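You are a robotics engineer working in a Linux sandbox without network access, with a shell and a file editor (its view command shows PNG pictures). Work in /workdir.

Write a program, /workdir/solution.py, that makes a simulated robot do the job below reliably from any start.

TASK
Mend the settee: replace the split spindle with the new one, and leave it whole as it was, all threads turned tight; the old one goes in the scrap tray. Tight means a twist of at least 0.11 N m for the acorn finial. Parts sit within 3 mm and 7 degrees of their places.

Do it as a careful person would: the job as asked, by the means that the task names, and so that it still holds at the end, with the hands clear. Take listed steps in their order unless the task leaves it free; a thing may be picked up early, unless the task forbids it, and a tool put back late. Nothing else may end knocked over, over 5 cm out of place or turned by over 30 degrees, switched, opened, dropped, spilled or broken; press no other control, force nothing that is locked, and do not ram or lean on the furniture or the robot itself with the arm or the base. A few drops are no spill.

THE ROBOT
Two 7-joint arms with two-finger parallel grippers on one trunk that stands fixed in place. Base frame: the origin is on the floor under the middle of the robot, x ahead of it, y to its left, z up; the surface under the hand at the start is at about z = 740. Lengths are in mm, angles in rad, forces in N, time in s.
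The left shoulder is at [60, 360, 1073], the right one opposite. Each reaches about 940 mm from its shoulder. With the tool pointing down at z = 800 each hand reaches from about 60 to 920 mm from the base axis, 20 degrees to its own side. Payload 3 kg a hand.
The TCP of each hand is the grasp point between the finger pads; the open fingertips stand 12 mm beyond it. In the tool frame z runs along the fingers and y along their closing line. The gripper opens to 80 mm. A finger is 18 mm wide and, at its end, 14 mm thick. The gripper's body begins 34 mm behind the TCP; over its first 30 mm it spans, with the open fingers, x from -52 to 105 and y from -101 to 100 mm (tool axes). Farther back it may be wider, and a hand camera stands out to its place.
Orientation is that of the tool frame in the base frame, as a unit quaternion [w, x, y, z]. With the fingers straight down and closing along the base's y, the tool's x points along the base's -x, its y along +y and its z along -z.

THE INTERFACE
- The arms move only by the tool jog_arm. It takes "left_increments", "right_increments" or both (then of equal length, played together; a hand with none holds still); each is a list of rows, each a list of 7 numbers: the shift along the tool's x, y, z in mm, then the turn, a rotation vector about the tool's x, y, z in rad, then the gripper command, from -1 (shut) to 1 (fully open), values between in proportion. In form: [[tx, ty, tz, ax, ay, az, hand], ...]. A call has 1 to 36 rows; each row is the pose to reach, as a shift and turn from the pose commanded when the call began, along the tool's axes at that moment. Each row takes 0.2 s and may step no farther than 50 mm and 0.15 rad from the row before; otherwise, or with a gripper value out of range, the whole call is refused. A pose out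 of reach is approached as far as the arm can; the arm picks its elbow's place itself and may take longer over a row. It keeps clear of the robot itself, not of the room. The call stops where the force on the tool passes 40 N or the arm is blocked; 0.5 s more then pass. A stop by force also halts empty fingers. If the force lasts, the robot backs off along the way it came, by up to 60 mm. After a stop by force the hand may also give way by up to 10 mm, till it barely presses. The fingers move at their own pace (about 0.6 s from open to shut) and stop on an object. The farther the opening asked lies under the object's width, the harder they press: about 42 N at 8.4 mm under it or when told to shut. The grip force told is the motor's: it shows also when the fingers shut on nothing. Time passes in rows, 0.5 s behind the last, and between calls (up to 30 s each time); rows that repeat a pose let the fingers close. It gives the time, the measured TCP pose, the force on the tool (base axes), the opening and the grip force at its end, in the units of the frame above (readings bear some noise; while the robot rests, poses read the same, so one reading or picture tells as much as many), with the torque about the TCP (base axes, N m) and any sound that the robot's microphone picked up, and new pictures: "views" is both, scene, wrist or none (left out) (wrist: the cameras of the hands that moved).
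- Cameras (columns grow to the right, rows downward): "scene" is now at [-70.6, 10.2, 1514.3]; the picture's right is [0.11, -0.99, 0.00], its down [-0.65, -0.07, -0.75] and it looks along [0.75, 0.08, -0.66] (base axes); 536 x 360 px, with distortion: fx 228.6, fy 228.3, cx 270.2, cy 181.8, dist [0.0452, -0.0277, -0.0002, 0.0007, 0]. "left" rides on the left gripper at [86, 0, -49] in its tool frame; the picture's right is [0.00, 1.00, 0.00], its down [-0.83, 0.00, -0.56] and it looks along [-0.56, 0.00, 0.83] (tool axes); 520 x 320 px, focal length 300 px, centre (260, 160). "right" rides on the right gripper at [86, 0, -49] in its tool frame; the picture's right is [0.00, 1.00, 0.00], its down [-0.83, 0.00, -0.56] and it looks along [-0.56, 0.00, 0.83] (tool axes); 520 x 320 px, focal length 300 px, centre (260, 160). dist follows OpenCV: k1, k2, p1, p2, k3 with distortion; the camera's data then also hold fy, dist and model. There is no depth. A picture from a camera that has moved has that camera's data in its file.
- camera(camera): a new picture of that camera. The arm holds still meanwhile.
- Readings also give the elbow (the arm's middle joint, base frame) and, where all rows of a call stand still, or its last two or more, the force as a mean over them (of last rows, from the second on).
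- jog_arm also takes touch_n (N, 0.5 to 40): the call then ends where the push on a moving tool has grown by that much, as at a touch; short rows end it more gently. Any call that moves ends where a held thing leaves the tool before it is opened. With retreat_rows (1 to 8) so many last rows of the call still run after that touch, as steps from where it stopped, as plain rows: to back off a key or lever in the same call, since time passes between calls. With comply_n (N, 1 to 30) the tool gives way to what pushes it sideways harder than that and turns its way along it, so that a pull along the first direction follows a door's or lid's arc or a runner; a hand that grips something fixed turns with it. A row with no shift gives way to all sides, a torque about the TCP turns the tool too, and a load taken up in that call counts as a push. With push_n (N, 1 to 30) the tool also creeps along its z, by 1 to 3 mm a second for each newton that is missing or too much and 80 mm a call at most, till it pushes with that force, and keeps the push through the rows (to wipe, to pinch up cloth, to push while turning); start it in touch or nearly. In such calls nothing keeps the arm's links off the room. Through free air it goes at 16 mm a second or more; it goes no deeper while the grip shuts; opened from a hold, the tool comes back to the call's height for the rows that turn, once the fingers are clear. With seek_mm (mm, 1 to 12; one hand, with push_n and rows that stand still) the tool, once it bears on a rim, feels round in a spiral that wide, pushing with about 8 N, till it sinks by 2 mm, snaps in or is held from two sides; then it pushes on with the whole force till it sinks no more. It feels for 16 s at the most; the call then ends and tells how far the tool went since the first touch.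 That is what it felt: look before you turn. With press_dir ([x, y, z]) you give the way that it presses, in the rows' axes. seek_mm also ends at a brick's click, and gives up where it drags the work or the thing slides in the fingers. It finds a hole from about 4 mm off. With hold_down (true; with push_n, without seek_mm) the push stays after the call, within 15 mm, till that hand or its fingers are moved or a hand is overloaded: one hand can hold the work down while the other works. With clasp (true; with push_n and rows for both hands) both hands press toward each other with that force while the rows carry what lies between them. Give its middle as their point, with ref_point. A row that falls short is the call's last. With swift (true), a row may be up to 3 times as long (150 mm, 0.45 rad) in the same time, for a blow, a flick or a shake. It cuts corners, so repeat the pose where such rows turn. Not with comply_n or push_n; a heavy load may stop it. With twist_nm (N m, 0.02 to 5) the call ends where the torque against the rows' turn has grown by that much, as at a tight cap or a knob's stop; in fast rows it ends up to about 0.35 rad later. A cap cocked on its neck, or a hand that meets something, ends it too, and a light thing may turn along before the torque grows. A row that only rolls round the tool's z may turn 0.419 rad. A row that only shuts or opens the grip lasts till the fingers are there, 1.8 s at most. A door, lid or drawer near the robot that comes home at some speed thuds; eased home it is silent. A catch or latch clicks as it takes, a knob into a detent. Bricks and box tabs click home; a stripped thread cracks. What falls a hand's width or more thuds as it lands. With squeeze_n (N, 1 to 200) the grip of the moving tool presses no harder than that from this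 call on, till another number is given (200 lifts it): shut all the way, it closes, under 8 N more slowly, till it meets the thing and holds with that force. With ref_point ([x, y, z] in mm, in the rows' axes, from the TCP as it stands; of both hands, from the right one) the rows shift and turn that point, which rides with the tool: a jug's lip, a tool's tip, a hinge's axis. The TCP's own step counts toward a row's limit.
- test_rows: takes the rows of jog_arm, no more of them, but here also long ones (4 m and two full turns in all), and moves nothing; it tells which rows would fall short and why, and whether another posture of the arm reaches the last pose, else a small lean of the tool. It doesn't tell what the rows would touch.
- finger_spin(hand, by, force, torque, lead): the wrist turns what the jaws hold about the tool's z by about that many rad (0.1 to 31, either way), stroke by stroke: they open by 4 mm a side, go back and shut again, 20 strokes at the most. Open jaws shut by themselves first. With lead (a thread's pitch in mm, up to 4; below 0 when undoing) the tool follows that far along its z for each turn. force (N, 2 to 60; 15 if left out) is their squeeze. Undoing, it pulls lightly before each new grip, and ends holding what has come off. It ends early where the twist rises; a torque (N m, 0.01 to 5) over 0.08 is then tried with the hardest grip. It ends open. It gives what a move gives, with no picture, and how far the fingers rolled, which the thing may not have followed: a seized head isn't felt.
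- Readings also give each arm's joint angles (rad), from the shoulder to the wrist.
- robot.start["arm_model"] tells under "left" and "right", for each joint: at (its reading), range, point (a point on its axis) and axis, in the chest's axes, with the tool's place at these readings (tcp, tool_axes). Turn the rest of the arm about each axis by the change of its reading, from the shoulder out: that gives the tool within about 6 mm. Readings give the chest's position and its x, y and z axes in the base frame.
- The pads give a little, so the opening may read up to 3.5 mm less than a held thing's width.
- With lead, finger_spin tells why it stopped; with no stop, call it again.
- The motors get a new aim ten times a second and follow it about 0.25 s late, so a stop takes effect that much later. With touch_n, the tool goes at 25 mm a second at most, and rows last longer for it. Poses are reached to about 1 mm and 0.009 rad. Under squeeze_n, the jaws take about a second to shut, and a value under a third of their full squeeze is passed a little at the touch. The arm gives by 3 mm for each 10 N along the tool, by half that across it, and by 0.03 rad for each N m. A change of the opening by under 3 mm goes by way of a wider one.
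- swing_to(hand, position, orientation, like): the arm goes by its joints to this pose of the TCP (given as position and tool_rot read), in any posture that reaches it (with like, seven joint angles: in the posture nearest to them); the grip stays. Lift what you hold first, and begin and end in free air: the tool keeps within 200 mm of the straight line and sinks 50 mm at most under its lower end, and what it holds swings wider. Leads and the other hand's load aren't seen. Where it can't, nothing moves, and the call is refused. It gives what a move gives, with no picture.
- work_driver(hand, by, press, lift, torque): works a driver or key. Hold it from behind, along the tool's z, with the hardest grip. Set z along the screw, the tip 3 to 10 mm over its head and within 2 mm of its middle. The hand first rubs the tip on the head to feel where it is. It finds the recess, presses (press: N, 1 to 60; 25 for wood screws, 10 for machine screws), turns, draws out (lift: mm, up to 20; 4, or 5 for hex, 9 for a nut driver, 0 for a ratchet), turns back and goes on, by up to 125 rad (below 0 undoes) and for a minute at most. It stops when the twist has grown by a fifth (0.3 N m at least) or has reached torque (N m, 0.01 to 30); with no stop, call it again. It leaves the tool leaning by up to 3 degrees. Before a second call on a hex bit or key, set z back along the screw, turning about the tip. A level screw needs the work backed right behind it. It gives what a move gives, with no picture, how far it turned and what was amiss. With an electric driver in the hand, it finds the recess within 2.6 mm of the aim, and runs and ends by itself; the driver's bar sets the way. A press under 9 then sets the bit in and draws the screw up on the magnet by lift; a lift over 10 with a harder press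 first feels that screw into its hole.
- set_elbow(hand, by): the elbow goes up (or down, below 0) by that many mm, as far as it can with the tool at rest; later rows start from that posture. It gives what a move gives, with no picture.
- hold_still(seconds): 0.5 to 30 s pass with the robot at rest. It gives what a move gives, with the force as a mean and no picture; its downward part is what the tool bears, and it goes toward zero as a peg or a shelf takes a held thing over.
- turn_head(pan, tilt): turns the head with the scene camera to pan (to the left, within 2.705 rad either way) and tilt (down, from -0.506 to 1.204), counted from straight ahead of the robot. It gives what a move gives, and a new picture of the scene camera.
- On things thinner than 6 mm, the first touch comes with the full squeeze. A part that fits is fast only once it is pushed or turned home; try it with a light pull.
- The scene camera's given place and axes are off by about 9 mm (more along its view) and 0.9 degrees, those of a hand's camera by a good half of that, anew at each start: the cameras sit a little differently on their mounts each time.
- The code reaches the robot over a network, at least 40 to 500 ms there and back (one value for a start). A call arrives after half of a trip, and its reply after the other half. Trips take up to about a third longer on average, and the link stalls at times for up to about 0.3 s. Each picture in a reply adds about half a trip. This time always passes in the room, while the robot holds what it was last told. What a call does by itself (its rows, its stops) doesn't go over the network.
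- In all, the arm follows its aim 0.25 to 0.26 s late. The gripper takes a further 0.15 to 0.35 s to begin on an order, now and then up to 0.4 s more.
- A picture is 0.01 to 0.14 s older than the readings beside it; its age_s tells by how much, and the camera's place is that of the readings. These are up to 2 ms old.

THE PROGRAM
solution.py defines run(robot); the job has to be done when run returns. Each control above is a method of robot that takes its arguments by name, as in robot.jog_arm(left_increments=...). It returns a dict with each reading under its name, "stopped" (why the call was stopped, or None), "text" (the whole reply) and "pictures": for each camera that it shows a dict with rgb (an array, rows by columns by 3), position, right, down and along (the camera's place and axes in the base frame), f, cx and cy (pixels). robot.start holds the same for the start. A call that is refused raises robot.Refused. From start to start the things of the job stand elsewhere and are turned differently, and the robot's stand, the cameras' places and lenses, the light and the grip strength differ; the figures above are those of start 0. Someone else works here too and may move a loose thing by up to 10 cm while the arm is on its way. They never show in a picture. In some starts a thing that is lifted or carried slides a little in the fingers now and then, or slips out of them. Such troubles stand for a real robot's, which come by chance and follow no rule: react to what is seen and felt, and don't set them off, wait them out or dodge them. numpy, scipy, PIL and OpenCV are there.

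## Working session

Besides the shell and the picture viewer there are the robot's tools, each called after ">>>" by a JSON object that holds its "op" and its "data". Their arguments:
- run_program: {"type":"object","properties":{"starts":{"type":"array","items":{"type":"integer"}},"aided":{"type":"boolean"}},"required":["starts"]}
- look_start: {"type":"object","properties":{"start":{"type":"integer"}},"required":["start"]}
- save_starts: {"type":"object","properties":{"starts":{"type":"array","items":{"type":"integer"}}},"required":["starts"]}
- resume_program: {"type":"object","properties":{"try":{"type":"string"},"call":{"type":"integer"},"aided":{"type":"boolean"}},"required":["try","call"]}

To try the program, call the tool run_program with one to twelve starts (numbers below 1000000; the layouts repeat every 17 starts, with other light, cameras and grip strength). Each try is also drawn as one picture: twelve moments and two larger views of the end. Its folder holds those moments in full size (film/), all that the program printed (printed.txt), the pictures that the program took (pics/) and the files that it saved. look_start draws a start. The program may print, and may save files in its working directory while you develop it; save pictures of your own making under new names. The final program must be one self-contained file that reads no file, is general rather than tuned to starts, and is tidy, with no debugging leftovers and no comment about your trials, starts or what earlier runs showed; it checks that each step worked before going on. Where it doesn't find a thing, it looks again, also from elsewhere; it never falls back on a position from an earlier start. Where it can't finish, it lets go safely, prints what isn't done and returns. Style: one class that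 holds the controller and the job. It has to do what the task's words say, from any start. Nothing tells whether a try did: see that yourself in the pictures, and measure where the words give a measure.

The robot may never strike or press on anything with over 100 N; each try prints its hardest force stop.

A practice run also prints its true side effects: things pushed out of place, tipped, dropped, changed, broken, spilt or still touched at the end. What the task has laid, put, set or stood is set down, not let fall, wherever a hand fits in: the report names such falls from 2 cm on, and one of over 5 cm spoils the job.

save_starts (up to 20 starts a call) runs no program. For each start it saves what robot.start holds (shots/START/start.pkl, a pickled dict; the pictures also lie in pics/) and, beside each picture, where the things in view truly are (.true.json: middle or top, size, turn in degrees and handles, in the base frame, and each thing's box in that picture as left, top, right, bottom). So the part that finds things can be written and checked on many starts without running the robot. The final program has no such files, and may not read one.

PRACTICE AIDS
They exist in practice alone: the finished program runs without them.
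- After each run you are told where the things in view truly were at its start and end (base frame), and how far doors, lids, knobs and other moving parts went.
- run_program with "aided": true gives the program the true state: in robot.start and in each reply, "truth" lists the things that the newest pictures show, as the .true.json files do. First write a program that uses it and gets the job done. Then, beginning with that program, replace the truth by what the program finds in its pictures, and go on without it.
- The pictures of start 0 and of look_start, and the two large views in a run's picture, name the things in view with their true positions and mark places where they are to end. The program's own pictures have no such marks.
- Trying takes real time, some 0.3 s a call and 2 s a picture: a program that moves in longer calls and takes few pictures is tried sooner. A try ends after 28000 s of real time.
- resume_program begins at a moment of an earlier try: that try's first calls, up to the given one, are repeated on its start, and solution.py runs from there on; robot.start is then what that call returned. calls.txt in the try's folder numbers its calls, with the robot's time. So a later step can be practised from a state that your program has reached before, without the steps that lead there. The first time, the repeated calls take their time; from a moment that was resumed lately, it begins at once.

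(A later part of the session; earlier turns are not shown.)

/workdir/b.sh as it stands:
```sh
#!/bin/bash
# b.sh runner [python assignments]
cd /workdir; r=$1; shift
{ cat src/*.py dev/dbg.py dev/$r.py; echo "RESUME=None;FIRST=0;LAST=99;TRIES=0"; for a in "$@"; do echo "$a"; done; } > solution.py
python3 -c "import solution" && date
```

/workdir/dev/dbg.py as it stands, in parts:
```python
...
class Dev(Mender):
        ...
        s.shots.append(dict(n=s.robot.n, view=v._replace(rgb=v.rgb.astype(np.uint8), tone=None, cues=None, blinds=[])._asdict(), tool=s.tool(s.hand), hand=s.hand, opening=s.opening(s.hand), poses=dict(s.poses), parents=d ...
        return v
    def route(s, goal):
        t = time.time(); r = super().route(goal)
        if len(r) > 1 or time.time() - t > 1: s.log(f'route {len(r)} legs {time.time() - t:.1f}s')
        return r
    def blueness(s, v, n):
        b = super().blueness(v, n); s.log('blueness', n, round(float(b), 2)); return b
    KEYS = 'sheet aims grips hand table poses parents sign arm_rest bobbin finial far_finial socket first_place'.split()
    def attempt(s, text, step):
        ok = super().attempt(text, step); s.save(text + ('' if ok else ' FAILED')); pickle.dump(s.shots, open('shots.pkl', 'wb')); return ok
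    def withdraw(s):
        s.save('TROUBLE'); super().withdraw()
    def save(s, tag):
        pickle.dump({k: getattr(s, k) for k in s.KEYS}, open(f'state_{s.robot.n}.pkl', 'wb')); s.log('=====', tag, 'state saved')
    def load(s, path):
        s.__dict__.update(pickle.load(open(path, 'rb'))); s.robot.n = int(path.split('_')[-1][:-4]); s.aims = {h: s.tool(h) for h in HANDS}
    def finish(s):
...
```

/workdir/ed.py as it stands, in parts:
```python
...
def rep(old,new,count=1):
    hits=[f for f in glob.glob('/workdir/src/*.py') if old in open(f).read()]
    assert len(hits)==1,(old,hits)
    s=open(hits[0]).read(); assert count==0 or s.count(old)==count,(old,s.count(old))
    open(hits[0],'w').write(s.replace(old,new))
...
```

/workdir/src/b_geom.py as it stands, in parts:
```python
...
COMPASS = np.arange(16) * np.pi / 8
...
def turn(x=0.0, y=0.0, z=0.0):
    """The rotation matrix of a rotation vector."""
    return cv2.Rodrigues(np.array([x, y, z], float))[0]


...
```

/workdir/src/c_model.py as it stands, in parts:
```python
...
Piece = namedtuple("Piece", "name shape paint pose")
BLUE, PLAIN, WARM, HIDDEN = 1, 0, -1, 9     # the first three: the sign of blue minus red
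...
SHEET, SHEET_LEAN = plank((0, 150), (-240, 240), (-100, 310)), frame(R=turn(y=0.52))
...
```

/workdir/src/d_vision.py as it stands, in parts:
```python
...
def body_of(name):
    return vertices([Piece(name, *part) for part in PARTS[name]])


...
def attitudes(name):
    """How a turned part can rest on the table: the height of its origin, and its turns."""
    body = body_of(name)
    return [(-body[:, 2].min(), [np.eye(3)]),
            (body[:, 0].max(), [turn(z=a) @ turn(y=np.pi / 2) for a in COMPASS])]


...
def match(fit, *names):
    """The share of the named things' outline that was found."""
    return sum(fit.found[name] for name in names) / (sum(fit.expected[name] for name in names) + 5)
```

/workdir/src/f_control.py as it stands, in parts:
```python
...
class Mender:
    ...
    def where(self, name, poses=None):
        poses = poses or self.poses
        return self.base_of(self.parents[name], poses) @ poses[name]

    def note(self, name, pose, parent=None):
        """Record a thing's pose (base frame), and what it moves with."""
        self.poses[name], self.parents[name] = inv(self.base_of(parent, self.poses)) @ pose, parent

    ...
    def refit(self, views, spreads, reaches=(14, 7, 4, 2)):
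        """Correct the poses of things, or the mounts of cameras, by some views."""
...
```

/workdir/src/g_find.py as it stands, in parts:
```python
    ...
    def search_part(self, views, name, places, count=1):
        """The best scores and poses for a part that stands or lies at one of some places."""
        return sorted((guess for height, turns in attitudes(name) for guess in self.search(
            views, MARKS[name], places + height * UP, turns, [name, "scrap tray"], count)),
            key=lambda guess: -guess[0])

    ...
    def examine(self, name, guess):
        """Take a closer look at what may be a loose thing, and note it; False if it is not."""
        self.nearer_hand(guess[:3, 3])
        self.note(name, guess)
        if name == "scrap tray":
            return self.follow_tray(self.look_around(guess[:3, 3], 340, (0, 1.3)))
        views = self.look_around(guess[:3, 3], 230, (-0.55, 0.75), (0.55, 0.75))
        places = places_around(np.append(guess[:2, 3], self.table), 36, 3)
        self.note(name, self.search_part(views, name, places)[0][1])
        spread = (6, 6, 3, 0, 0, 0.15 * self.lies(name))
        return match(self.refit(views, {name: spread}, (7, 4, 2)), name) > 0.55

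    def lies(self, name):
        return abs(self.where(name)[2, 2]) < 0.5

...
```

>>> {"op": "run_program", "data": {"starts": [4,5,0,9,13,3], "aided": true}}

```text
start 4: the program ran to its end; ended at 73 s after 36 calls; force stops 0; side effects: none; picture: runs/022_start4/film.png
truly, at the start (base frame, mm): settee seat middle [477.0, 6.0, 851.0], turned -90.0 degrees; long back rod middle [517.0, 68.0, 878.0], turned -90.0 degrees; long back rod middle [517.0, 26.0, 878.0], turned -90.0 degrees; long back rod middle [516.0, -16.0, 878.0], turned -90.0 degrees; long back rod middle [516.0, -58.0, 878.0], turned -90.0 degrees; spindle middle [437.0, 111.0, 847.0], turned -90.0 degrees; spindle middle [687.0, 78.0, 774.0], turned 32.0 degrees; arm rest middle [477.0, 111.0, 876.0], turned -90.0 degrees; post bobbin middle [517.0, 110.0, 907.0], turned -90.0 degrees; arm rest middle [476.0, -99.0, 876.0], turned -90.0 degrees; post bobbin middle [516.0, -100.0, 907.0], turned -90.0 degrees; crest rail middle [516.0, 5.0, 943.0], turned -90.0 degrees; acorn finial middle [517.0, 110.0, 972.0], turned -90.0 degrees; acorn finial middle [516.0, -100.0, 972.0], turned -90.0 degrees; split spindle middle [436.0, -99.0, 847.0], turned -90.0 degrees; doll scrap tray top [693.0, -96.0, 744.0], turned -31.0 degrees
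truly, at the end (base frame, mm): settee seat middle [477.0, 6.0, 851.0], turned -90.0 degrees; long back rod middle [517.0, 68.0, 878.0], turned -90.0 degrees; long back rod middle [517.0, 26.0, 878.0], turned -90.0 degrees; long back rod middle [516.0, -16.0, 878.0], turned -90.0 degrees; long back rod middle [516.0, -58.0, 878.0], turned -90.0 degrees; spindle middle [437.0, 111.0, 847.0], turned -90.0 degrees; spindle middle [687.0, 78.0, 774.0], turned 32.0 degrees; arm rest middle [477.0, 111.0, 876.0], turned -90.0 degrees; post bobbin middle [517.0, 110.0, 907.0], turned -90.0 degrees; arm rest middle [476.0, -99.0, 876.0], turned -90.0 degrees; post bobbin middle [516.0, -100.0, 907.0], turned -90.0 degrees; crest rail middle [516.0, 5.0, 943.0], turned -90.0 degrees; acorn finial middle [517.0, 110.0, 972.0], turned -90.0 degrees; acorn finial middle [516.0, -100.0, 972.0], turned -90.0 degrees; split spindle middle [436.0, -99.0, 847.0], turned -90.0 degrees; doll scrap tray top [693.0, -96.0, 744.0], turned -31.0 degrees
Traceback (most recent call last):
  File "solution.py", line 1605, in run
    if not m.attempt(*st): break
           ~~~~~~~~~^^^^^
  File "solution.py", line 1587, in attempt
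    ok = super().attempt(text, step); s.save(text + ('' if ok else ' FAILED')); pickle.dump(s.shots, open('shots.pkl', 'wb')); return ok
                                      ~~~~~~^^^^^^^^^^^^^^^^^^^^^^^^^^^^^^^^^^
  File "solution.py", line 1591, in save
    pickle.dump({k: getattr(s, k) for k in s.KEYS}, open(f'state_{s.robot.n}.pkl', 'wb')); s.log('=====', tag, 'state saved')
    ~~~~~~~~~~~^^^^^^^^^^^^^^^^^^^^^^^^^^^^^^^^^^^^^^^^^^^^^^^^^^^^^^^^^^^^^^^^^^^^^^^^^^
_pickle.PicklingError: Can't pickle <class '<run_path>.Piece'>: import of module '<run_path>' failed

calls 36 pics 16 time 72.6

start 5: the program ran to its end; ended at 89 s after 37 calls; force stops 0; side effects: none; picture: runs/022_start5/film.png
truly, at the start (base frame, mm): settee seat middle [586.0, 14.0, 851.0], turned -80.0 degrees; long back rod middle [614.0, 83.0, 878.0], turned -80.0 degrees; long back rod middle [621.0, 42.0, 878.0], turned -80.0 degrees; long back rod middle [629.0, 0.0, 878.0], turned -80.0 degrees; long back rod middle [636.0, -41.0, 878.0], turned -80.0 degrees; spindle middle [528.0, 110.0, 847.0], turned -80.0 degrees; spindle middle [626.0, 168.0, 774.0], turned 12.0 degrees; arm rest middle [567.0, 117.0, 876.0], turned -80.0 degrees; post bobbin middle [606.0, 124.0, 907.0], turned -80.0 degrees; arm rest middle [605.0, -89.0, 876.0], turned -80.0 degrees; post bobbin middle [644.0, -82.0, 907.0], turned -80.0 degrees; crest rail middle [625.0, 21.0, 943.0], turned -80.0 degrees; acorn finial middle [606.0, 124.0, 972.0], turned -80.0 degrees; acorn finial middle [644.0, -82.0, 972.0], turned -80.0 degrees; split spindle middle [565.0, -97.0, 847.0], turned -80.0 degrees; doll scrap tray top [640.0, -200.0, 744.0], turned -90.0 degrees
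truly, at the end (base frame, mm): settee seat middle [586.0, 14.0, 851.0], turned -80.0 degrees; long back rod middle [614.0, 83.0, 878.0], turned -80.0 degrees; long back rod middle [621.0, 42.0, 878.0], turned -80.0 degrees; long back rod middle [629.0, 0.0, 878.0], turned -80.0 degrees; long back rod middle [636.0, -41.0, 878.0], turned -80.0 degrees; spindle middle [528.0, 110.0, 847.0], turned -80.0 degrees; spindle middle [626.0, 168.0, 774.0], turned 12.0 degrees; arm rest middle [567.0, 117.0, 876.0], turned -80.0 degrees; post bobbin middle [606.0, 124.0, 907.0], turned -80.0 degrees; arm rest middle [605.0, -89.0, 876.0], turned -80.0 degrees; post bobbin middle [644.0, -82.0, 907.0], turned -80.0 degrees; crest rail middle [625.0, 21.0, 943.0], turned -80.0 degrees; acorn finial middle [644.0, -82.0, 972.0], turned -80.0 degrees; split spindle middle [565.0, -97.0, 847.0], turned -80.0 degrees; doll scrap tray top [640.0, -200.0, 744.0], turned -90.0 degrees; spares block middle [630.0, 255.0, 751.0], turned -90.0 degrees
Traceback (most recent call last):
  File "solution.py", line 1605, in run
    if not m.attempt(*st): break
           ~~~~~~~~~^^^^^
  File "solution.py", line 1587, in attempt
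    ok = super().attempt(text, step); s.save(text + ('' if ok else ' FAILED')); pickle.dump(s.shots, open('shots.pkl', 'wb')); return ok
                                      ~~~~~~^^^^^^^^^^^^^^^^^^^^^^^^^^^^^^^^^^
  File "solution.py", line 1591, in save
    pickle.dump({k: getattr(s, k) for k in s.KEYS}, open(f'state_{s.robot.n}.pkl', 'wb')); s.log('=====', tag, 'state saved')
    ~~~~~~~~~~~^^^^^^^^^^^^^^^^^^^^^^^^^^^^^^^^^^^^^^^^^^^^^^^^^^^^^^^^^^^^^^^^^^^^^^^^^^
_pickle.PicklingError: Can't pickle <class '<run_path>.Piece'>: import of module '<run_path>' failed

calls 37 pics 16 time 88.3

start 0: the program ran to its end; ended at 77 s after 35 calls; force stops 0; side effects: none; picture: runs/022_start0/film.png
truly, at the start (base frame, mm): settee seat middle [683.0, 82.0, 851.0], turned -59.0 degrees; long back rod middle [685.0, 156.0, 878.0], turned -59.0 degrees; long back rod middle [706.0, 120.0, 878.0], turned -59.0 degrees; long back rod middle [728.0, 84.0, 878.0], turned -59.0 degrees; long back rod middle [749.0, 48.0, 878.0], turned -59.0 degrees; spindle middle [595.0, 151.0, 847.0], turned -59.0 degrees; spindle middle [642.0, 327.0, 774.0], turned 174.0 degrees; arm rest middle [629.0, 172.0, 876.0], turned -59.0 degrees; post bobbin middle [663.0, 192.0, 907.0], turned -59.0 degrees; arm rest middle [737.0, -8.0, 876.0], turned -59.0 degrees; post bobbin middle [771.0, 12.0, 907.0], turned -59.0 degrees; crest rail middle [717.0, 102.0, 943.0], turned -59.0 degrees; acorn finial middle [663.0, 192.0, 972.0], turned -59.0 degrees; acorn finial middle [771.0, 12.0, 972.0], turned -59.0 degrees; split spindle middle [702.0, -29.0, 847.0], turned -59.0 degrees; doll scrap tray top [690.0, -150.0, 744.0], turned -90.0 degrees
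truly, at the end (base frame, mm): settee seat middle [683.0, 82.0, 851.0], turned -59.0 degrees; long back rod middle [685.0, 156.0, 878.0], turned -59.0 degrees; long back rod middle [706.0, 120.0, 878.0], turned -59.0 degrees; long back rod middle [728.0, 84.0, 878.0], turned -59.0 degrees; long back rod middle [749.0, 48.0, 878.0], turned -59.0 degrees; spindle middle [595.0, 151.0, 847.0], turned -59.0 degrees; spindle middle [642.0, 327.0, 774.0], turned 174.0 degrees; arm rest middle [629.0, 172.0, 876.0], turned -59.0 degrees; post bobbin middle [663.0, 192.0, 907.0], turned -59.0 degrees; arm rest middle [737.0, -8.0, 876.0], turned -59.0 degrees; post bobbin middle [771.0, 12.0, 907.0], turned -59.0 degrees; crest rail middle [717.0, 102.0, 943.0], turned -59.0 degrees; acorn finial middle [663.0, 192.0, 972.0], turned -59.0 degrees; acorn finial middle [771.0, 12.0, 972.0], turned -59.0 degrees; split spindle middle [702.0, -29.0, 847.0], turned -59.0 degrees; doll scrap tray top [690.0, -150.0, 744.0], turned -90.0 degrees
Traceback (most recent call last):
  File "solution.py", line 1605, in run
    if not m.attempt(*st): break
           ~~~~~~~~~^^^^^
  File "solution.py", line 1587, in attempt
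    ok = super().attempt(text, step); s.save(text + ('' if ok else ' FAILED')); pickle.dump(s.shots, open('shots.pkl', 'wb')); return ok
                                      ~~~~~~^^^^^^^^^^^^^^^^^^^^^^^^^^^^^^^^^^
  File "solution.py", line 1591, in save
    pickle.dump({k: getattr(s, k) for k in s.KEYS}, open(f'state_{s.robot.n}.pkl', 'wb')); s.log('=====', tag, 'state saved')
    ~~~~~~~~~~~^^^^^^^^^^^^^^^^^^^^^^^^^^^^^^^^^^^^^^^^^^^^^^^^^^^^^^^^^^^^^^^^^^^^^^^^^^
_pickle.PicklingError: Can't pickle <class '<run_path>.Piece'>: import of module '<run_path>' failed

calls 35 pics 16 time 76.5

start 9: the program ran to its end; ended at 83 s after 34 calls; force stops 0; side effects: none; picture: runs/022_start9/film.png
truly, at the start (base frame, mm): settee seat middle [609.0, -57.0, 851.0], turned -81.0 degrees; long back rod middle [639.0, 11.0, 878.0], turned -81.0 degrees; long back rod middle [645.0, -31.0, 878.0], turned -81.0 degrees; long back rod middle [651.0, -72.0, 878.0], turned -81.0 degrees; long back rod middle [658.0, -114.0, 878.0], turned -81.0 degrees; spindle middle [553.0, 40.0, 847.0], turned -81.0 degrees; spindle middle [749.0, 88.0, 774.0], turned -46.0 degrees; arm rest middle [593.0, 46.0, 876.0], turned -81.0 degrees; post bobbin middle [632.0, 53.0, 907.0], turned -81.0 degrees; arm rest middle [625.0, -161.0, 876.0], turned -81.0 degrees; post bobbin middle [664.0, -155.0, 907.0], turned -81.0 degrees; crest rail middle [648.0, -51.0, 943.0], turned -81.0 degrees; acorn finial middle [632.0, 53.0, 972.0], turned -81.0 degrees; acorn finial middle [664.0, -155.0, 972.0], turned -81.0 degrees; split spindle middle [585.0, -167.0, 847.0], turned -81.0 degrees; doll scrap tray top [640.0, -300.0, 744.0], turned -90.0 degrees
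truly, at the end (base frame, mm): settee seat middle [609.0, -57.0, 851.0], turned -81.0 degrees; long back rod middle [639.0, 11.0, 878.0], turned -81.0 degrees; long back rod middle [645.0, -31.0, 878.0], turned -81.0 degrees; long back rod middle [651.0, -72.0, 878.0], turned -81.0 degrees; long back rod middle [658.0, -114.0, 878.0], turned -81.0 degrees; spindle middle [553.0, 40.0, 847.0], turned -81.0 degrees; spindle middle [749.0, 88.0, 774.0], turned -46.0 degrees; arm rest middle [593.0, 46.0, 876.0], turned -81.0 degrees; post bobbin middle [632.0, 53.0, 907.0], turned -81.0 degrees; arm rest middle [625.0, -161.0, 876.0], turned -81.0 degrees; post bobbin middle [664.0, -155.0, 907.0], turned -81.0 degrees; crest rail middle [648.0, -51.0, 943.0], turned -81.0 degrees; acorn finial middle [632.0, 53.0, 972.0], turned -81.0 degrees; acorn finial middle [664.0, -155.0, 972.0], turned -81.0 degrees; split spindle middle [585.0, -167.0, 847.0], turned -81.0 degrees; doll scrap tray top [640.0, -300.0, 744.0], turned -90.0 degrees
Traceback (most recent call last):
  File "solution.py", line 1605, in run
    if not m.attempt(*st): break
           ~~~~~~~~~^^^^^
  File "solution.py", line 1587, in attempt
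    ok = super().attempt(text, step); s.save(text + ('' if ok else ' FAILED')); pickle.dump(s.shots, open('shots.pkl', 'wb')); return ok
                                      ~~~~~~^^^^^^^^^^^^^^^^^^^^^^^^^^^^^^^^^^
  File "solution.py", line 1591, in save
    pickle.dump({k: getattr(s, k) for k in s.KEYS}, open(f'state_{s.robot.n}.pkl', 'wb')); s.log('=====', tag, 'state saved')
    ~~~~~~~~~~~^^^^^^^^^^^^^^^^^^^^^^^^^^^^^^^^^^^^^^^^^^^^^^^^^^^^^^^^^^^^^^^^^^^^^^^^^^
_pickle.PicklingError: Can't pickle <class '<run_path>.Piece'>: import of module '<run_path>' failed

calls 34 pics 16 time 82.5

start 13: the program ran to its end; ended at 72 s after 35 calls; force stops 0; side effects: none; picture: runs/022_start13/film.png
truly, at the start (base frame, mm): settee seat middle [550.0, -47.0, 851.0], turned -85.0 degrees; long back rod middle [584.0, 19.0, 878.0], turned -85.0 degrees; long back rod middle [588.0, -23.0, 878.0], turned -85.0 degrees; long back rod middle [592.0, -64.0, 878.0], turned -85.0 degrees; long back rod middle [595.0, -106.0, 878.0], turned -85.0 degrees; spindle middle [501.0, 54.0, 847.0], turned -85.0 degrees; spindle middle [522.0, 210.0, 774.0], turned -139.0 degrees; arm rest middle [541.0, 58.0, 876.0], turned -85.0 degrees; post bobbin middle [581.0, 61.0, 907.0], turned -85.0 degrees; arm rest middle [559.0, -152.0, 876.0], turned -85.0 degrees; post bobbin middle [599.0, -148.0, 907.0], turned -85.0 degrees; crest rail middle [590.0, -43.0, 943.0], turned -85.0 degrees; acorn finial middle [581.0, 61.0, 972.0], turned -85.0 degrees; acorn finial middle [599.0, -148.0, 972.0], turned -85.0 degrees; split spindle middle [519.0, -155.0, 847.0], turned -85.0 degrees; doll scrap tray top [590.0, -300.0, 744.0], turned -90.0 degrees
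truly, at the end (base frame, mm): settee seat middle [550.0, -47.0, 851.0], turned -85.0 degrees; long back rod middle [584.0, 19.0, 878.0], turned -85.0 degrees; long back rod middle [588.0, -23.0, 878.0], turned -85.0 degrees; long back rod middle [592.0, -64.0, 878.0], turned -85.0 degrees; long back rod middle [595.0, -106.0, 878.0], turned -85.0 degrees; spindle middle [501.0, 54.0, 847.0], turned -85.0 degrees; spindle middle [522.0, 210.0, 774.0], turned -139.0 degrees; arm rest middle [541.0, 58.0, 876.0], turned -85.0 degrees; post bobbin middle [581.0, 61.0, 907.0], turned -85.0 degrees; arm rest middle [559.0, -152.0, 876.0], turned -85.0 degrees; post bobbin middle [599.0, -148.0, 907.0], turned -85.0 degrees; crest rail middle [590.0, -43.0, 943.0], turned -85.0 degrees; acorn finial middle [581.0, 61.0, 972.0], turned -85.0 degrees; acorn finial middle [599.0, -148.0, 972.0], turned -85.0 degrees; split spindle middle [519.0, -155.0, 847.0], turned -85.0 degrees; doll scrap tray top [590.0, -300.0, 744.0], turned -90.0 degrees
Traceback (most recent call last):
  File "solution.py", line 1605, in run
    if not m.attempt(*st): break
           ~~~~~~~~~^^^^^
  File "solution.py", line 1587, in attempt
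    ok = super().attempt(text, step); s.save(text + ('' if ok else ' FAILED')); pickle.dump(s.shots, open('shots.pkl', 'wb')); return ok
                                      ~~~~~~^^^^^^^^^^^^^^^^^^^^^^^^^^^^^^^^^^
  File "solution.py", line 1591, in save
    pickle.dump({k: getattr(s, k) for k in s.KEYS}, open(f'state_{s.robot.n}.pkl', 'wb')); s.log('=====', tag, 'state saved')
    ~~~~~~~~~~~^^^^^^^^^^^^^^^^^^^^^^^^^^^^^^^^^^^^^^^^^^^^^^^^^^^^^^^^^^^^^^^^^^^^^^^^^^
_pickle.PicklingError: Can't pickle <class '<run_path>.Piece'>: import of module '<run_path>' failed

calls 35 pics 16 time 72.2

start 3: the program ran to its end; ended at 72 s after 37 calls; force stops 0; side effects: none; picture: runs/022_start3/film.png
truly, at the start (base frame, mm): settee seat middle [412.0, 24.0, 851.0], turned -96.0 degrees; long back rod middle [458.0, 83.0, 878.0], turned -96.0 degrees; long back rod middle [454.0, 41.0, 878.0], turned -96.0 degrees; long back rod middle [450.0, -1.0, 878.0], turned -96.0 degrees; long back rod middle [445.0, -43.0, 878.0], turned -96.0 degrees; spindle middle [383.0, 133.0, 847.0], turned -96.0 degrees; spindle middle [675.0, -21.0, 774.0], turned -170.0 degrees; arm rest middle [423.0, 129.0, 876.0], turned -96.0 degrees; post bobbin middle [462.0, 125.0, 907.0], turned -96.0 degrees; arm rest middle [401.0, -80.0, 876.0], turned -96.0 degrees; post bobbin middle [441.0, -84.0, 907.0], turned -96.0 degrees; crest rail middle [452.0, 20.0, 943.0], turned -96.0 degrees; acorn finial middle [462.0, 125.0, 972.0], turned -96.0 degrees; acorn finial middle [441.0, -84.0, 972.0], turned -96.0 degrees; split spindle middle [361.0, -76.0, 847.0], turned -96.0 degrees; doll scrap tray top [667.0, -115.0, 744.0], turned 16.0 degrees
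truly, at the end (base frame, mm): settee seat middle [412.0, 24.0, 851.0], turned -96.0 degrees; long back rod middle [458.0, 83.0, 878.0], turned -96.0 degrees; long back rod middle [454.0, 41.0, 878.0], turned -96.0 degrees; long back rod middle [450.0, -1.0, 878.0], turned -96.0 degrees; long back rod middle [445.0, -43.0, 878.0], turned -96.0 degrees; spindle middle [383.0, 133.0, 847.0], turned -96.0 degrees; spindle middle [675.0, -21.0, 774.0], turned -170.0 degrees; arm rest middle [423.0, 129.0, 876.0], turned -96.0 degrees; post bobbin middle [462.0, 125.0, 907.0], turned -96.0 degrees; arm rest middle [401.0, -80.0, 876.0], turned -96.0 degrees; post bobbin middle [441.0, -84.0, 907.0], turned -96.0 degrees; crest rail middle [452.0, 20.0, 943.0], turned -96.0 degrees; acorn finial middle [462.0, 125.0, 972.0], turned -96.0 degrees; acorn finial middle [441.0, -84.0, 972.0], turned -96.0 degrees; split spindle middle [361.0, -76.0, 847.0], turned -96.0 degrees; doll scrap tray top [667.0, -115.0, 744.0], turned 16.0 degrees
Traceback (most recent call last):
  File "solution.py", line 1605, in run
    if not m.attempt(*st): break
           ~~~~~~~~~^^^^^
  File "solution.py", line 1587, in attempt
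    ok = super().attempt(text, step); s.save(text + ('' if ok else ' FAILED')); pickle.dump(s.shots, open('shots.pkl', 'wb')); return ok
                                      ~~~~~~^^^^^^^^^^^^^^^^^^^^^^^^^^^^^^^^^^
  File "solution.py", line 1591, in save
    pickle.dump({k: getattr(s, k) for k in s.KEYS}, open(f'state_{s.robot.n}.pkl', 'wb')); s.log('=====', tag, 'state saved')
    ~~~~~~~~~~~^^^^^^^^^^^^^^^^^^^^^^^^^^^^^^^^^^^^^^^^^^^^^^^^^^^^^^^^^^^^^^^^^^^^^^^^^^
_pickle.PicklingError: Can't pickle <class '<run_path>.Piece'>: import of module '<run_path>' failed

calls 37 pics 16 time 72.0
```

```bash
cd /workdir && python3 - <<'E'
s=open('/workdir/dev/dbg.py').read()
s=s.replace("KEYS = 'sheet aims","KEYS = 'aims")
s=s.replace("pickle.dump({k: getattr(s, k) for k in s.KEYS},","pickle.dump({'sheet': [p.pose for p in s.sheet], **{k: getattr(s, k) for k in s.KEYS}},")
s=s.replace("s.robot.n = int(path","s.sheet = [Piece('sheet', SHEET, HIDDEN, p) for p in s.sheet]; s.robot.n = int(path")
open('/workdir/dev/dbg.py','w').write(s)
E
for s in 4 5 0 9 13 3; do echo == $s; grep -E "search (10v|2v|1v)|new spindle" runs/022_start$s/log.txt | cut -c1-150; done; ./b.sh r_steps TRIES=2
```

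```text
== 4
#29 t46 r1.1 search 10v paper 2.4s [(0.56, [818.0, 275.0, 739.0])]
#29 t46 r1.2 search 10v dark 9.1s [(0.46, [692.0, -88.0, 739.0]), (0.32, [580.0, 488.0, 739.0]), (0.31, [684.0, 496.0, 739.0])]
#32 t60 r1.4 search 1v dark 0.1s [(0.7, [694.0, -96.0, 739.0])]
#32 t60 r1.4 search 10v blue 1.1s [(0.87, [686.0, 80.0, 773.0]), (0.36, [812.0, 212.0, 773.0])]
#32 t60 r1.7 search 10v blue 16.8s [(0.55, [740.0, -142.0, 748.0]), (0.51, [692.0, 80.0, 748.0])]
#36 t73 r1.9 search 2v blue 0.0s [(0.83, [689.0, 77.0, 773.0])]
#36 t73 r1.9 search 2v blue 0.1s [(0.54, [692.0, 80.0, 748.0])]
#36 t73 r1.9 refit 2v 0.2s settee 0.96 | new spindle [686.7  77.9 773.1] r[0. 0. 0.] m0.92/123
== 5
#28 t55 r1.2 search 10v paper 2.0s [(0.5, [810.0, 200.0, 739.0])]
#28 t55 r1.3 search 10v dark 5.5s [(0.56, [644.0, -200.0, 739.0]), (0.42, [756.0, 496.0, 739.0]), (0.41, [700.0, 496.0, 739.0])]
#31 t68 r1.4 search 1v dark 0.0s [(0.7, [640.0, -198.0, 739.0])]
#31 t68 r1.4 search 10v blue 0.6s [(0.8, [626.0, 170.0, 773.0]), (0.28, [602.0, 224.0, 773.0])]
#31 t68 r1.6 search 10v blue 6.5s [(0.55, [632.0, 164.0, 749.0]), (0.28, [614.0, 254.0, 749.0])]
#37 t88 r1.8 search 2v blue 0.0s [(0.93, [623.0, 170.0, 773.0])]
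#37 t88 r1.8 search 2v blue 0.0s [(0.65, [632.0, 137.0, 749.0])]
#37 t88 r1.8 refit 2v 0.3s settee 0.89 | new spindle [625.2 168.5 774.1] r[0. 0. 0.] m0.87/132
== 0
#27 t47 r1.1 search 10v paper 1.6s [(0.58, [890.0, 300.0, 739.0])]
#27 t47 r1.2 search 10v dark 9.0s [(0.55, [692.0, -144.0, 739.0]), (0.28, [700.0, -264.0, 739.0]), (0.25, [780.0, -152.0, 739.0])]
#29 t59 r1.4 search 1v dark 0.0s [(0.69, [690.0, -150.0, 739.0])]
#29 t59 r1.4 search 10v blue 0.5s [(0.9, [644.0, 326.0, 773.0]), (0.31, [308.0, -46.0, 773.0])]
#29 t59 r1.6 search 10v blue 16.0s [(0.69, [650.0, 344.0, 748.0]), (0.33, [734.0, -214.0, 748.0])]
#35 t76 r1.9 search 2v blue 0.0s [(0.79, [641.0, 323.0, 773.0])]
#35 t76 r1.9 search 2v blue 0.1s [(0.7, [647.0, 326.0, 748.0])]
#35 t76 r1.9 refit 2v 0.3s settee 0.87 | new spindle [642.9 327.2 772.5] r[0. 0. 0.] m0.94/119
== 9
#27 t55 r1.1 search 10v paper 2.4s [(0.46, [866.0, 125.0, 739.0])]
#27 t55 r1.3 search 10v dark 7.9s [(0.54, [644.0, -296.0, 739.0]), (0.45, [772.0, 408.0, 739.0]), (0.32, [612.0, 56.0, 739.0])]
#29 t67 r1.4 search 1v dark 0.0s [(0.69, [640.0, -302.0, 739.0])]
#29 t67 r1.4 search 10v blue 0.5s [(0.83, [746.0, 86.0, 773.0]), (0.28, [632.0, 158.0, 773.0])]
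#29 t67 r1.6 search 10v blue 7.3s [(0.61, [752.0, 86.0, 749.0]), (0.28, [620.0, 158.0, 749.0])]
#34 t82 r1.8 search 2v blue 0.0s [(0.81, [749.0, 86.0, 773.0])]
#34 t82 r1.8 search 2v blue 0.0s [(0.64, [767.0, 89.0, 749.0])]
#34 t82 r1.8 refit 2v 0.4s settee 0.88 | new spindle [749.7  86.8 774.4] r[0. 0. 0.] m0.85/70
== 13
#28 t44 r1.0 search 10v paper 1.4s [(0.52, [834.0, 150.0, 738.0])]
#28 t44 r1.2 search 10v dark 9.9s [(0.46, [588.0, -296.0, 738.0]), (0.41, [708.0, 400.0, 738.0]), (0.3, [692.0, 456.0, 738.0])]
#30 t57 r1.3 search 1v dark 0.0s [(0.63, [590.0, -300.0, 738.0])]
#30 t57 r1.3 search 10v blue 0.7s [(0.87, [518.0, 206.0, 772.0]), (0.28, [482.0, 158.0, 772.0])]
#30 t57 r1.6 search 10v blue 12.6s [(0.74, [530.0, 224.0, 748.0]), (0.28, [452.0, 182.0, 748.0])]
#35 t72 r1.8 search 2v blue 0.0s [(0.93, [518.0, 212.0, 772.0])]
#35 t72 r1.8 search 2v blue 0.0s [(0.74, [530.0, 209.0, 748.0])]
#35 t72 r1.8 refit 2v 0.1s settee 0.98 | new spindle [521.6 210.4 772. ] r[0. 0. 0.] m0.95/127
== 3
#30 t47 r1.1 search 10v paper 2.0s [(0.47, [834.0, 325.0, 738.0])]
#30 t47 r1.3 search 10v dark 6.5s [(0.5, [660.0, -112.0, 738.0]), (0.36, [740.0, 496.0, 738.0]), (0.3, [692.0, -200.0, 738.0])]
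#33 t59 r1.4 search 1v dark 0.1s [(0.74, [668.0, -116.0, 738.0])]
#33 t59 r1.4 search 10v blue 1.2s [(0.93, [674.0, -22.0, 772.0]), (0.36, [818.0, 176.0, 772.0])]
#33 t59 r1.7 search 10v blue 17.2s [(0.57, [692.0, -28.0, 747.0]), (0.29, [596.0, 260.0, 747.0])]
#37 t72 r1.9 search 2v blue 0.0s [(0.9, [671.0, -22.0, 772.0])]
#37 t72 r1.9 search 2v blue 0.1s [(0.59, [683.0, -19.0, 747.0])]
#37 t72 r1.9 refit 2v 0.3s settee 0.00 | new spindle [675.  -21.  772.4] r[0. 0. 0.] m0.95/141
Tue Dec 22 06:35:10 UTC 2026
```

```bash
cd /workdir && python3 - <<'E'
from ed import *
rep('''        self.note(name, self.search_part(views, name, places)[0][1])
        spread = (6, 6, 3, 0, 0, 0.15 * self.lies(name))
        return match(self.refit(views, {name: spread}, (7, 4, 2)), name) > 0.55
''','''        fits = []
        for _, pose in self.search_part(views, name, places):
            self.note(name, pose)
            fit = self.refit(views, {name: (6, 6, 2, 0, 0, 0.15 * self.lies(name))}, (7, 4, 2))
            fits.append((match(fit, name), self.where(name)))
        share, pose = max(fits, key=lambda fit: fit[0])
        self.note(name, pose)
        return share > 0.55
''')
rep('''    body = body_of(name)
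    return [(-body[:, 2].min(), [np.eye(3)]),
            (body[:, 0].max(), [turn(z=a) @ turn(y=np.pi / 2) for a in COMPASS])]''','''    body, headings = body_of(name), COMPASS[:8 if "spindle" in name else 16]
    return [(-body[:, 2].min(), [np.eye(3)]),
            (body[:, 0].max(), [turn(z=a) @ turn(y=np.pi / 2) for a in headings])]''')
E
./b.sh r_steps TRIES=2
```

```text
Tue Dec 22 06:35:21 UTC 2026
```

>>> {"op": "run_program", "data": {"starts": [4,5,0,13], "aided": true}}

```text
start 4: the program ran to its end; ended at 257 s after 129 calls; force stops 0; side effects: doll stump split is still touched; picture: runs/023_start4/film.png
truly, at the start (base frame, mm): settee seat middle [477.0, 6.0, 851.0], turned -90.0 degrees; long back rod middle [517.0, 68.0, 878.0], turned -90.0 degrees; long back rod middle [517.0, 26.0, 878.0], turned -90.0 degrees; long back rod middle [516.0, -16.0, 878.0], turned -90.0 degrees; long back rod middle [516.0, -58.0, 878.0], turned -90.0 degrees; spindle middle [437.0, 111.0, 847.0], turned -90.0 degrees; spindle middle [687.0, 78.0, 774.0], turned 32.0 degrees; arm rest middle [477.0, 111.0, 876.0], turned -90.0 degrees; post bobbin middle [517.0, 110.0, 907.0], turned -90.0 degrees; arm rest middle [476.0, -99.0, 876.0], turned -90.0 degrees; post bobbin middle [516.0, -100.0, 907.0], turned -90.0 degrees; crest rail middle [516.0, 5.0, 943.0], turned -90.0 degrees; acorn finial middle [517.0, 110.0, 972.0], turned -90.0 degrees; acorn finial middle [516.0, -100.0, 972.0], turned -90.0 degrees; split spindle middle [436.0, -99.0, 847.0], turned -90.0 degrees; doll scrap tray top [693.0, -96.0, 744.0], turned -31.0 degrees
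truly, at the end (base frame, mm): settee seat middle [477.0, 8.0, 851.0], turned -91.0 degrees; long back rod middle [518.0, 70.0, 878.0], turned -92.0 degrees; long back rod middle [517.0, 28.0, 878.0], turned -91.0 degrees; long back rod middle [516.0, -14.0, 878.0], turned -92.0 degrees; long back rod middle [515.0, -56.0, 878.0], turned -92.0 degrees; spindle middle [439.0, 114.0, 847.0], turned -91.0 degrees; arm rest middle [479.0, 112.0, 876.0], turned -91.0 degrees; post bobbin middle [519.0, 112.0, 907.0], turned -92.0 degrees; arm rest middle [477.0, -114.0, 873.0], turned -67.0 degrees; post bobbin middle [514.0, -98.0, 909.0], turned -76.0 degrees; crest rail middle [516.0, 7.0, 948.0], turned -91.0 degrees; acorn finial middle [519.0, 112.0, 974.0], turned 132.0 degrees; acorn finial middle [568.0, -244.0, 757.0], turned -90.0 degrees; split spindle middle [434.0, -96.0, 847.0], turned -87.0 degrees; doll scrap tray top [693.0, -96.0, 744.0], turned -31.0 degrees; scrap tray middle [693.0, -96.0, 752.0], turned -31.0 degrees
Trying to swing the arm rest aside: the arm rest is stuck
Trying to swing the arm rest aside: the fingers met something on their way to the right arm rest
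calls 129 pics 30 time 257.3

start 5: the program ran to its end; ended at 676 s after 307 calls; force stops 0; side effects: none; picture: runs/023_start5/film.png
truly, at the start (base frame, mm): settee seat middle [586.0, 14.0, 851.0], turned -80.0 degrees; long back rod middle [614.0, 83.0, 878.0], turned -80.0 degrees; long back rod middle [621.0, 42.0, 878.0], turned -80.0 degrees; long back rod middle [629.0, 0.0, 878.0], turned -80.0 degrees; long back rod middle [636.0, -41.0, 878.0], turned -80.0 degrees; spindle middle [528.0, 110.0, 847.0], turned -80.0 degrees; spindle middle [626.0, 168.0, 774.0], turned 12.0 degrees; arm rest middle [567.0, 117.0, 876.0], turned -80.0 degrees; post bobbin middle [606.0, 124.0, 907.0], turned -80.0 degrees; arm rest middle [605.0, -89.0, 876.0], turned -80.0 degrees; post bobbin middle [644.0, -82.0, 907.0], turned -80.0 degrees; crest rail middle [625.0, 21.0, 943.0], turned -80.0 degrees; acorn finial middle [606.0, 124.0, 972.0], turned -80.0 degrees; acorn finial middle [644.0, -82.0, 972.0], turned -80.0 degrees; split spindle middle [565.0, -97.0, 847.0], turned -80.0 degrees; doll scrap tray top [640.0, -200.0, 744.0], turned -90.0 degrees
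truly, at the end (base frame, mm): settee seat middle [588.0, 13.0, 851.0], turned -82.0 degrees; long back rod middle [619.0, 81.0, 878.0], turned -82.0 degrees; long back rod middle [625.0, 39.0, 878.0], turned -82.0 degrees; long back rod middle [631.0, -2.0, 878.0], turned -82.0 degrees; long back rod middle [636.0, -43.0, 878.0], turned -82.0 degrees; spindle middle [534.0, 112.0, 847.0], turned -82.0 degrees; spindle middle [563.0, -97.0, 847.0], turned 119.0 degrees; arm rest middle [574.0, 117.0, 876.0], turned -82.0 degrees; post bobbin middle [613.0, 123.0, 907.0], turned -83.0 degrees; arm rest middle [603.0, -91.0, 876.0], turned -82.0 degrees; post bobbin middle [642.0, -85.0, 907.0], turned -63.0 degrees; crest rail middle [628.0, 19.0, 943.0], turned -82.0 degrees; acorn finial middle [642.0, -85.0, 972.0], turned -47.0 degrees; split spindle middle [645.0, -214.0, 753.0], turned 158.0 degrees; doll scrap tray top [640.0, -200.0, 744.0], turned -90.0 degrees; scrap tray middle [640.0, -200.0, 752.0], turned -90.0 degrees
Trying to fit the new spindle: its tenon did not go into the seat
calls 307 pics 57 time 674.9

start 0: the program ran to its end; ended at 157 s after 82 calls; force stops 0; side effects: none; picture: runs/023_start0/film.png
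truly, at the start (base frame, mm): settee seat middle [683.0, 82.0, 851.0], turned -59.0 degrees; long back rod middle [685.0, 156.0, 878.0], turned -59.0 degrees; long back rod middle [706.0, 120.0, 878.0], turned -59.0 degrees; long back rod middle [728.0, 84.0, 878.0], turned -59.0 degrees; long back rod middle [749.0, 48.0, 878.0], turned -59.0 degrees; spindle middle [595.0, 151.0, 847.0], turned -59.0 degrees; spindle middle [642.0, 327.0, 774.0], turned 174.0 degrees; arm rest middle [629.0, 172.0, 876.0], turned -59.0 degrees; post bobbin middle [663.0, 192.0, 907.0], turned -59.0 degrees; arm rest middle [737.0, -8.0, 876.0], turned -59.0 degrees; post bobbin middle [771.0, 12.0, 907.0], turned -59.0 degrees; crest rail middle [717.0, 102.0, 943.0], turned -59.0 degrees; acorn finial middle [663.0, 192.0, 972.0], turned -59.0 degrees; acorn finial middle [771.0, 12.0, 972.0], turned -59.0 degrees; split spindle middle [702.0, -29.0, 847.0], turned -59.0 degrees; doll scrap tray top [690.0, -150.0, 744.0], turned -90.0 degrees
truly, at the end (base frame, mm): settee seat middle [689.0, 79.0, 851.0], turned -57.0 degrees; long back rod middle [688.0, 153.0, 878.0], turned -57.0 degrees; long back rod middle [711.0, 118.0, 878.0], turned -57.0 degrees; long back rod middle [734.0, 83.0, 878.0], turned -57.0 degrees; long back rod middle [757.0, 48.0, 878.0], turned -57.0 degrees; spindle middle [599.0, 145.0, 847.0], turned -57.0 degrees; spindle middle [642.0, 327.0, 774.0], turned 174.0 degrees; arm rest middle [632.0, 167.0, 876.0], turned -57.0 degrees; post bobbin middle [666.0, 189.0, 907.0], turned -57.0 degrees; arm rest middle [747.0, -9.0, 876.0], turned -57.0 degrees; post bobbin middle [780.0, 13.0, 907.0], turned -57.0 degrees; crest rail middle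 [723.0, 101.0, 943.0], turned -57.0 degrees; acorn finial middle [666.0, 188.0, 974.0], turned 157.0 degrees; acorn finial middle [780.0, 13.0, 972.0], turned -57.0 degrees; split spindle middle [713.0, -31.0, 847.0], turned -57.0 degrees; doll scrap tray top [690.0, -150.0, 744.0], turned -90.0 degrees
Trying to take the near finial off: no hand can get at the right finial
Trying to take the near finial off: no hand can get at the right finial
calls 82 pics 27 time 156.3

start 13: the program ran to its end; ended at 256 s after 123 calls; force stops 0; side effects: doll stump split is still touched; picture: runs/023_start13/film.png
truly, at the start (base frame, mm): settee seat middle [550.0, -47.0, 851.0], turned -85.0 degrees; long back rod middle [584.0, 19.0, 878.0], turned -85.0 degrees; long back rod middle [588.0, -23.0, 878.0], turned -85.0 degrees; long back rod middle [592.0, -64.0, 878.0], turned -85.0 degrees; long back rod middle [595.0, -106.0, 878.0], turned -85.0 degrees; spindle middle [501.0, 54.0, 847.0], turned -85.0 degrees; spindle middle [522.0, 210.0, 774.0], turned -139.0 degrees; arm rest middle [541.0, 58.0, 876.0], turned -85.0 degrees; post bobbin middle [581.0, 61.0, 907.0], turned -85.0 degrees; arm rest middle [559.0, -152.0, 876.0], turned -85.0 degrees; post bobbin middle [599.0, -148.0, 907.0], turned -85.0 degrees; crest rail middle [590.0, -43.0, 943.0], turned -85.0 degrees; acorn finial middle [581.0, 61.0, 972.0], turned -85.0 degrees; acorn finial middle [599.0, -148.0, 972.0], turned -85.0 degrees; split spindle middle [519.0, -155.0, 847.0], turned -85.0 degrees; doll scrap tray top [590.0, -300.0, 744.0], turned -90.0 degrees
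truly, at the end (base frame, mm): settee seat middle [557.0, -49.0, 851.0], turned -80.0 degrees; long back rod middle [586.0, 20.0, 878.0], turned -80.0 degrees; long back rod middle [593.0, -21.0, 878.0], turned -80.0 degrees; long back rod middle [600.0, -63.0, 878.0], turned -80.0 degrees; long back rod middle [607.0, -104.0, 878.0], turned -80.0 degrees; spindle middle [500.0, 49.0, 847.0], turned -80.0 degrees; spindle middle [522.0, 210.0, 774.0], turned -139.0 degrees; arm rest middle [539.0, 55.0, 876.0], turned -81.0 degrees; post bobbin middle [578.0, 61.0, 907.0], turned -81.0 degrees; arm rest middle [581.0, -168.0, 873.0], turned -56.0 degrees; crest rail middle [596.0, -42.0, 948.0], turned -80.0 degrees; acorn finial middle [578.0, 62.0, 974.0], turned 138.0 degrees; acorn finial middle [364.0, 14.0, 757.0], turned 106.0 degrees; split spindle middle [535.0, -159.0, 847.0], turned -77.0 degrees; doll scrap tray top [590.0, -300.0, 744.0], turned -90.0 degrees; scrap tray middle [590.0, -300.0, 752.0], turned -90.0 degrees
Trying to swing the arm rest aside: the arm rest is stuck
Trying to swing the arm rest aside: the fingers met something on their way to the right arm rest
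calls 123 pics 30 time 256.4
```

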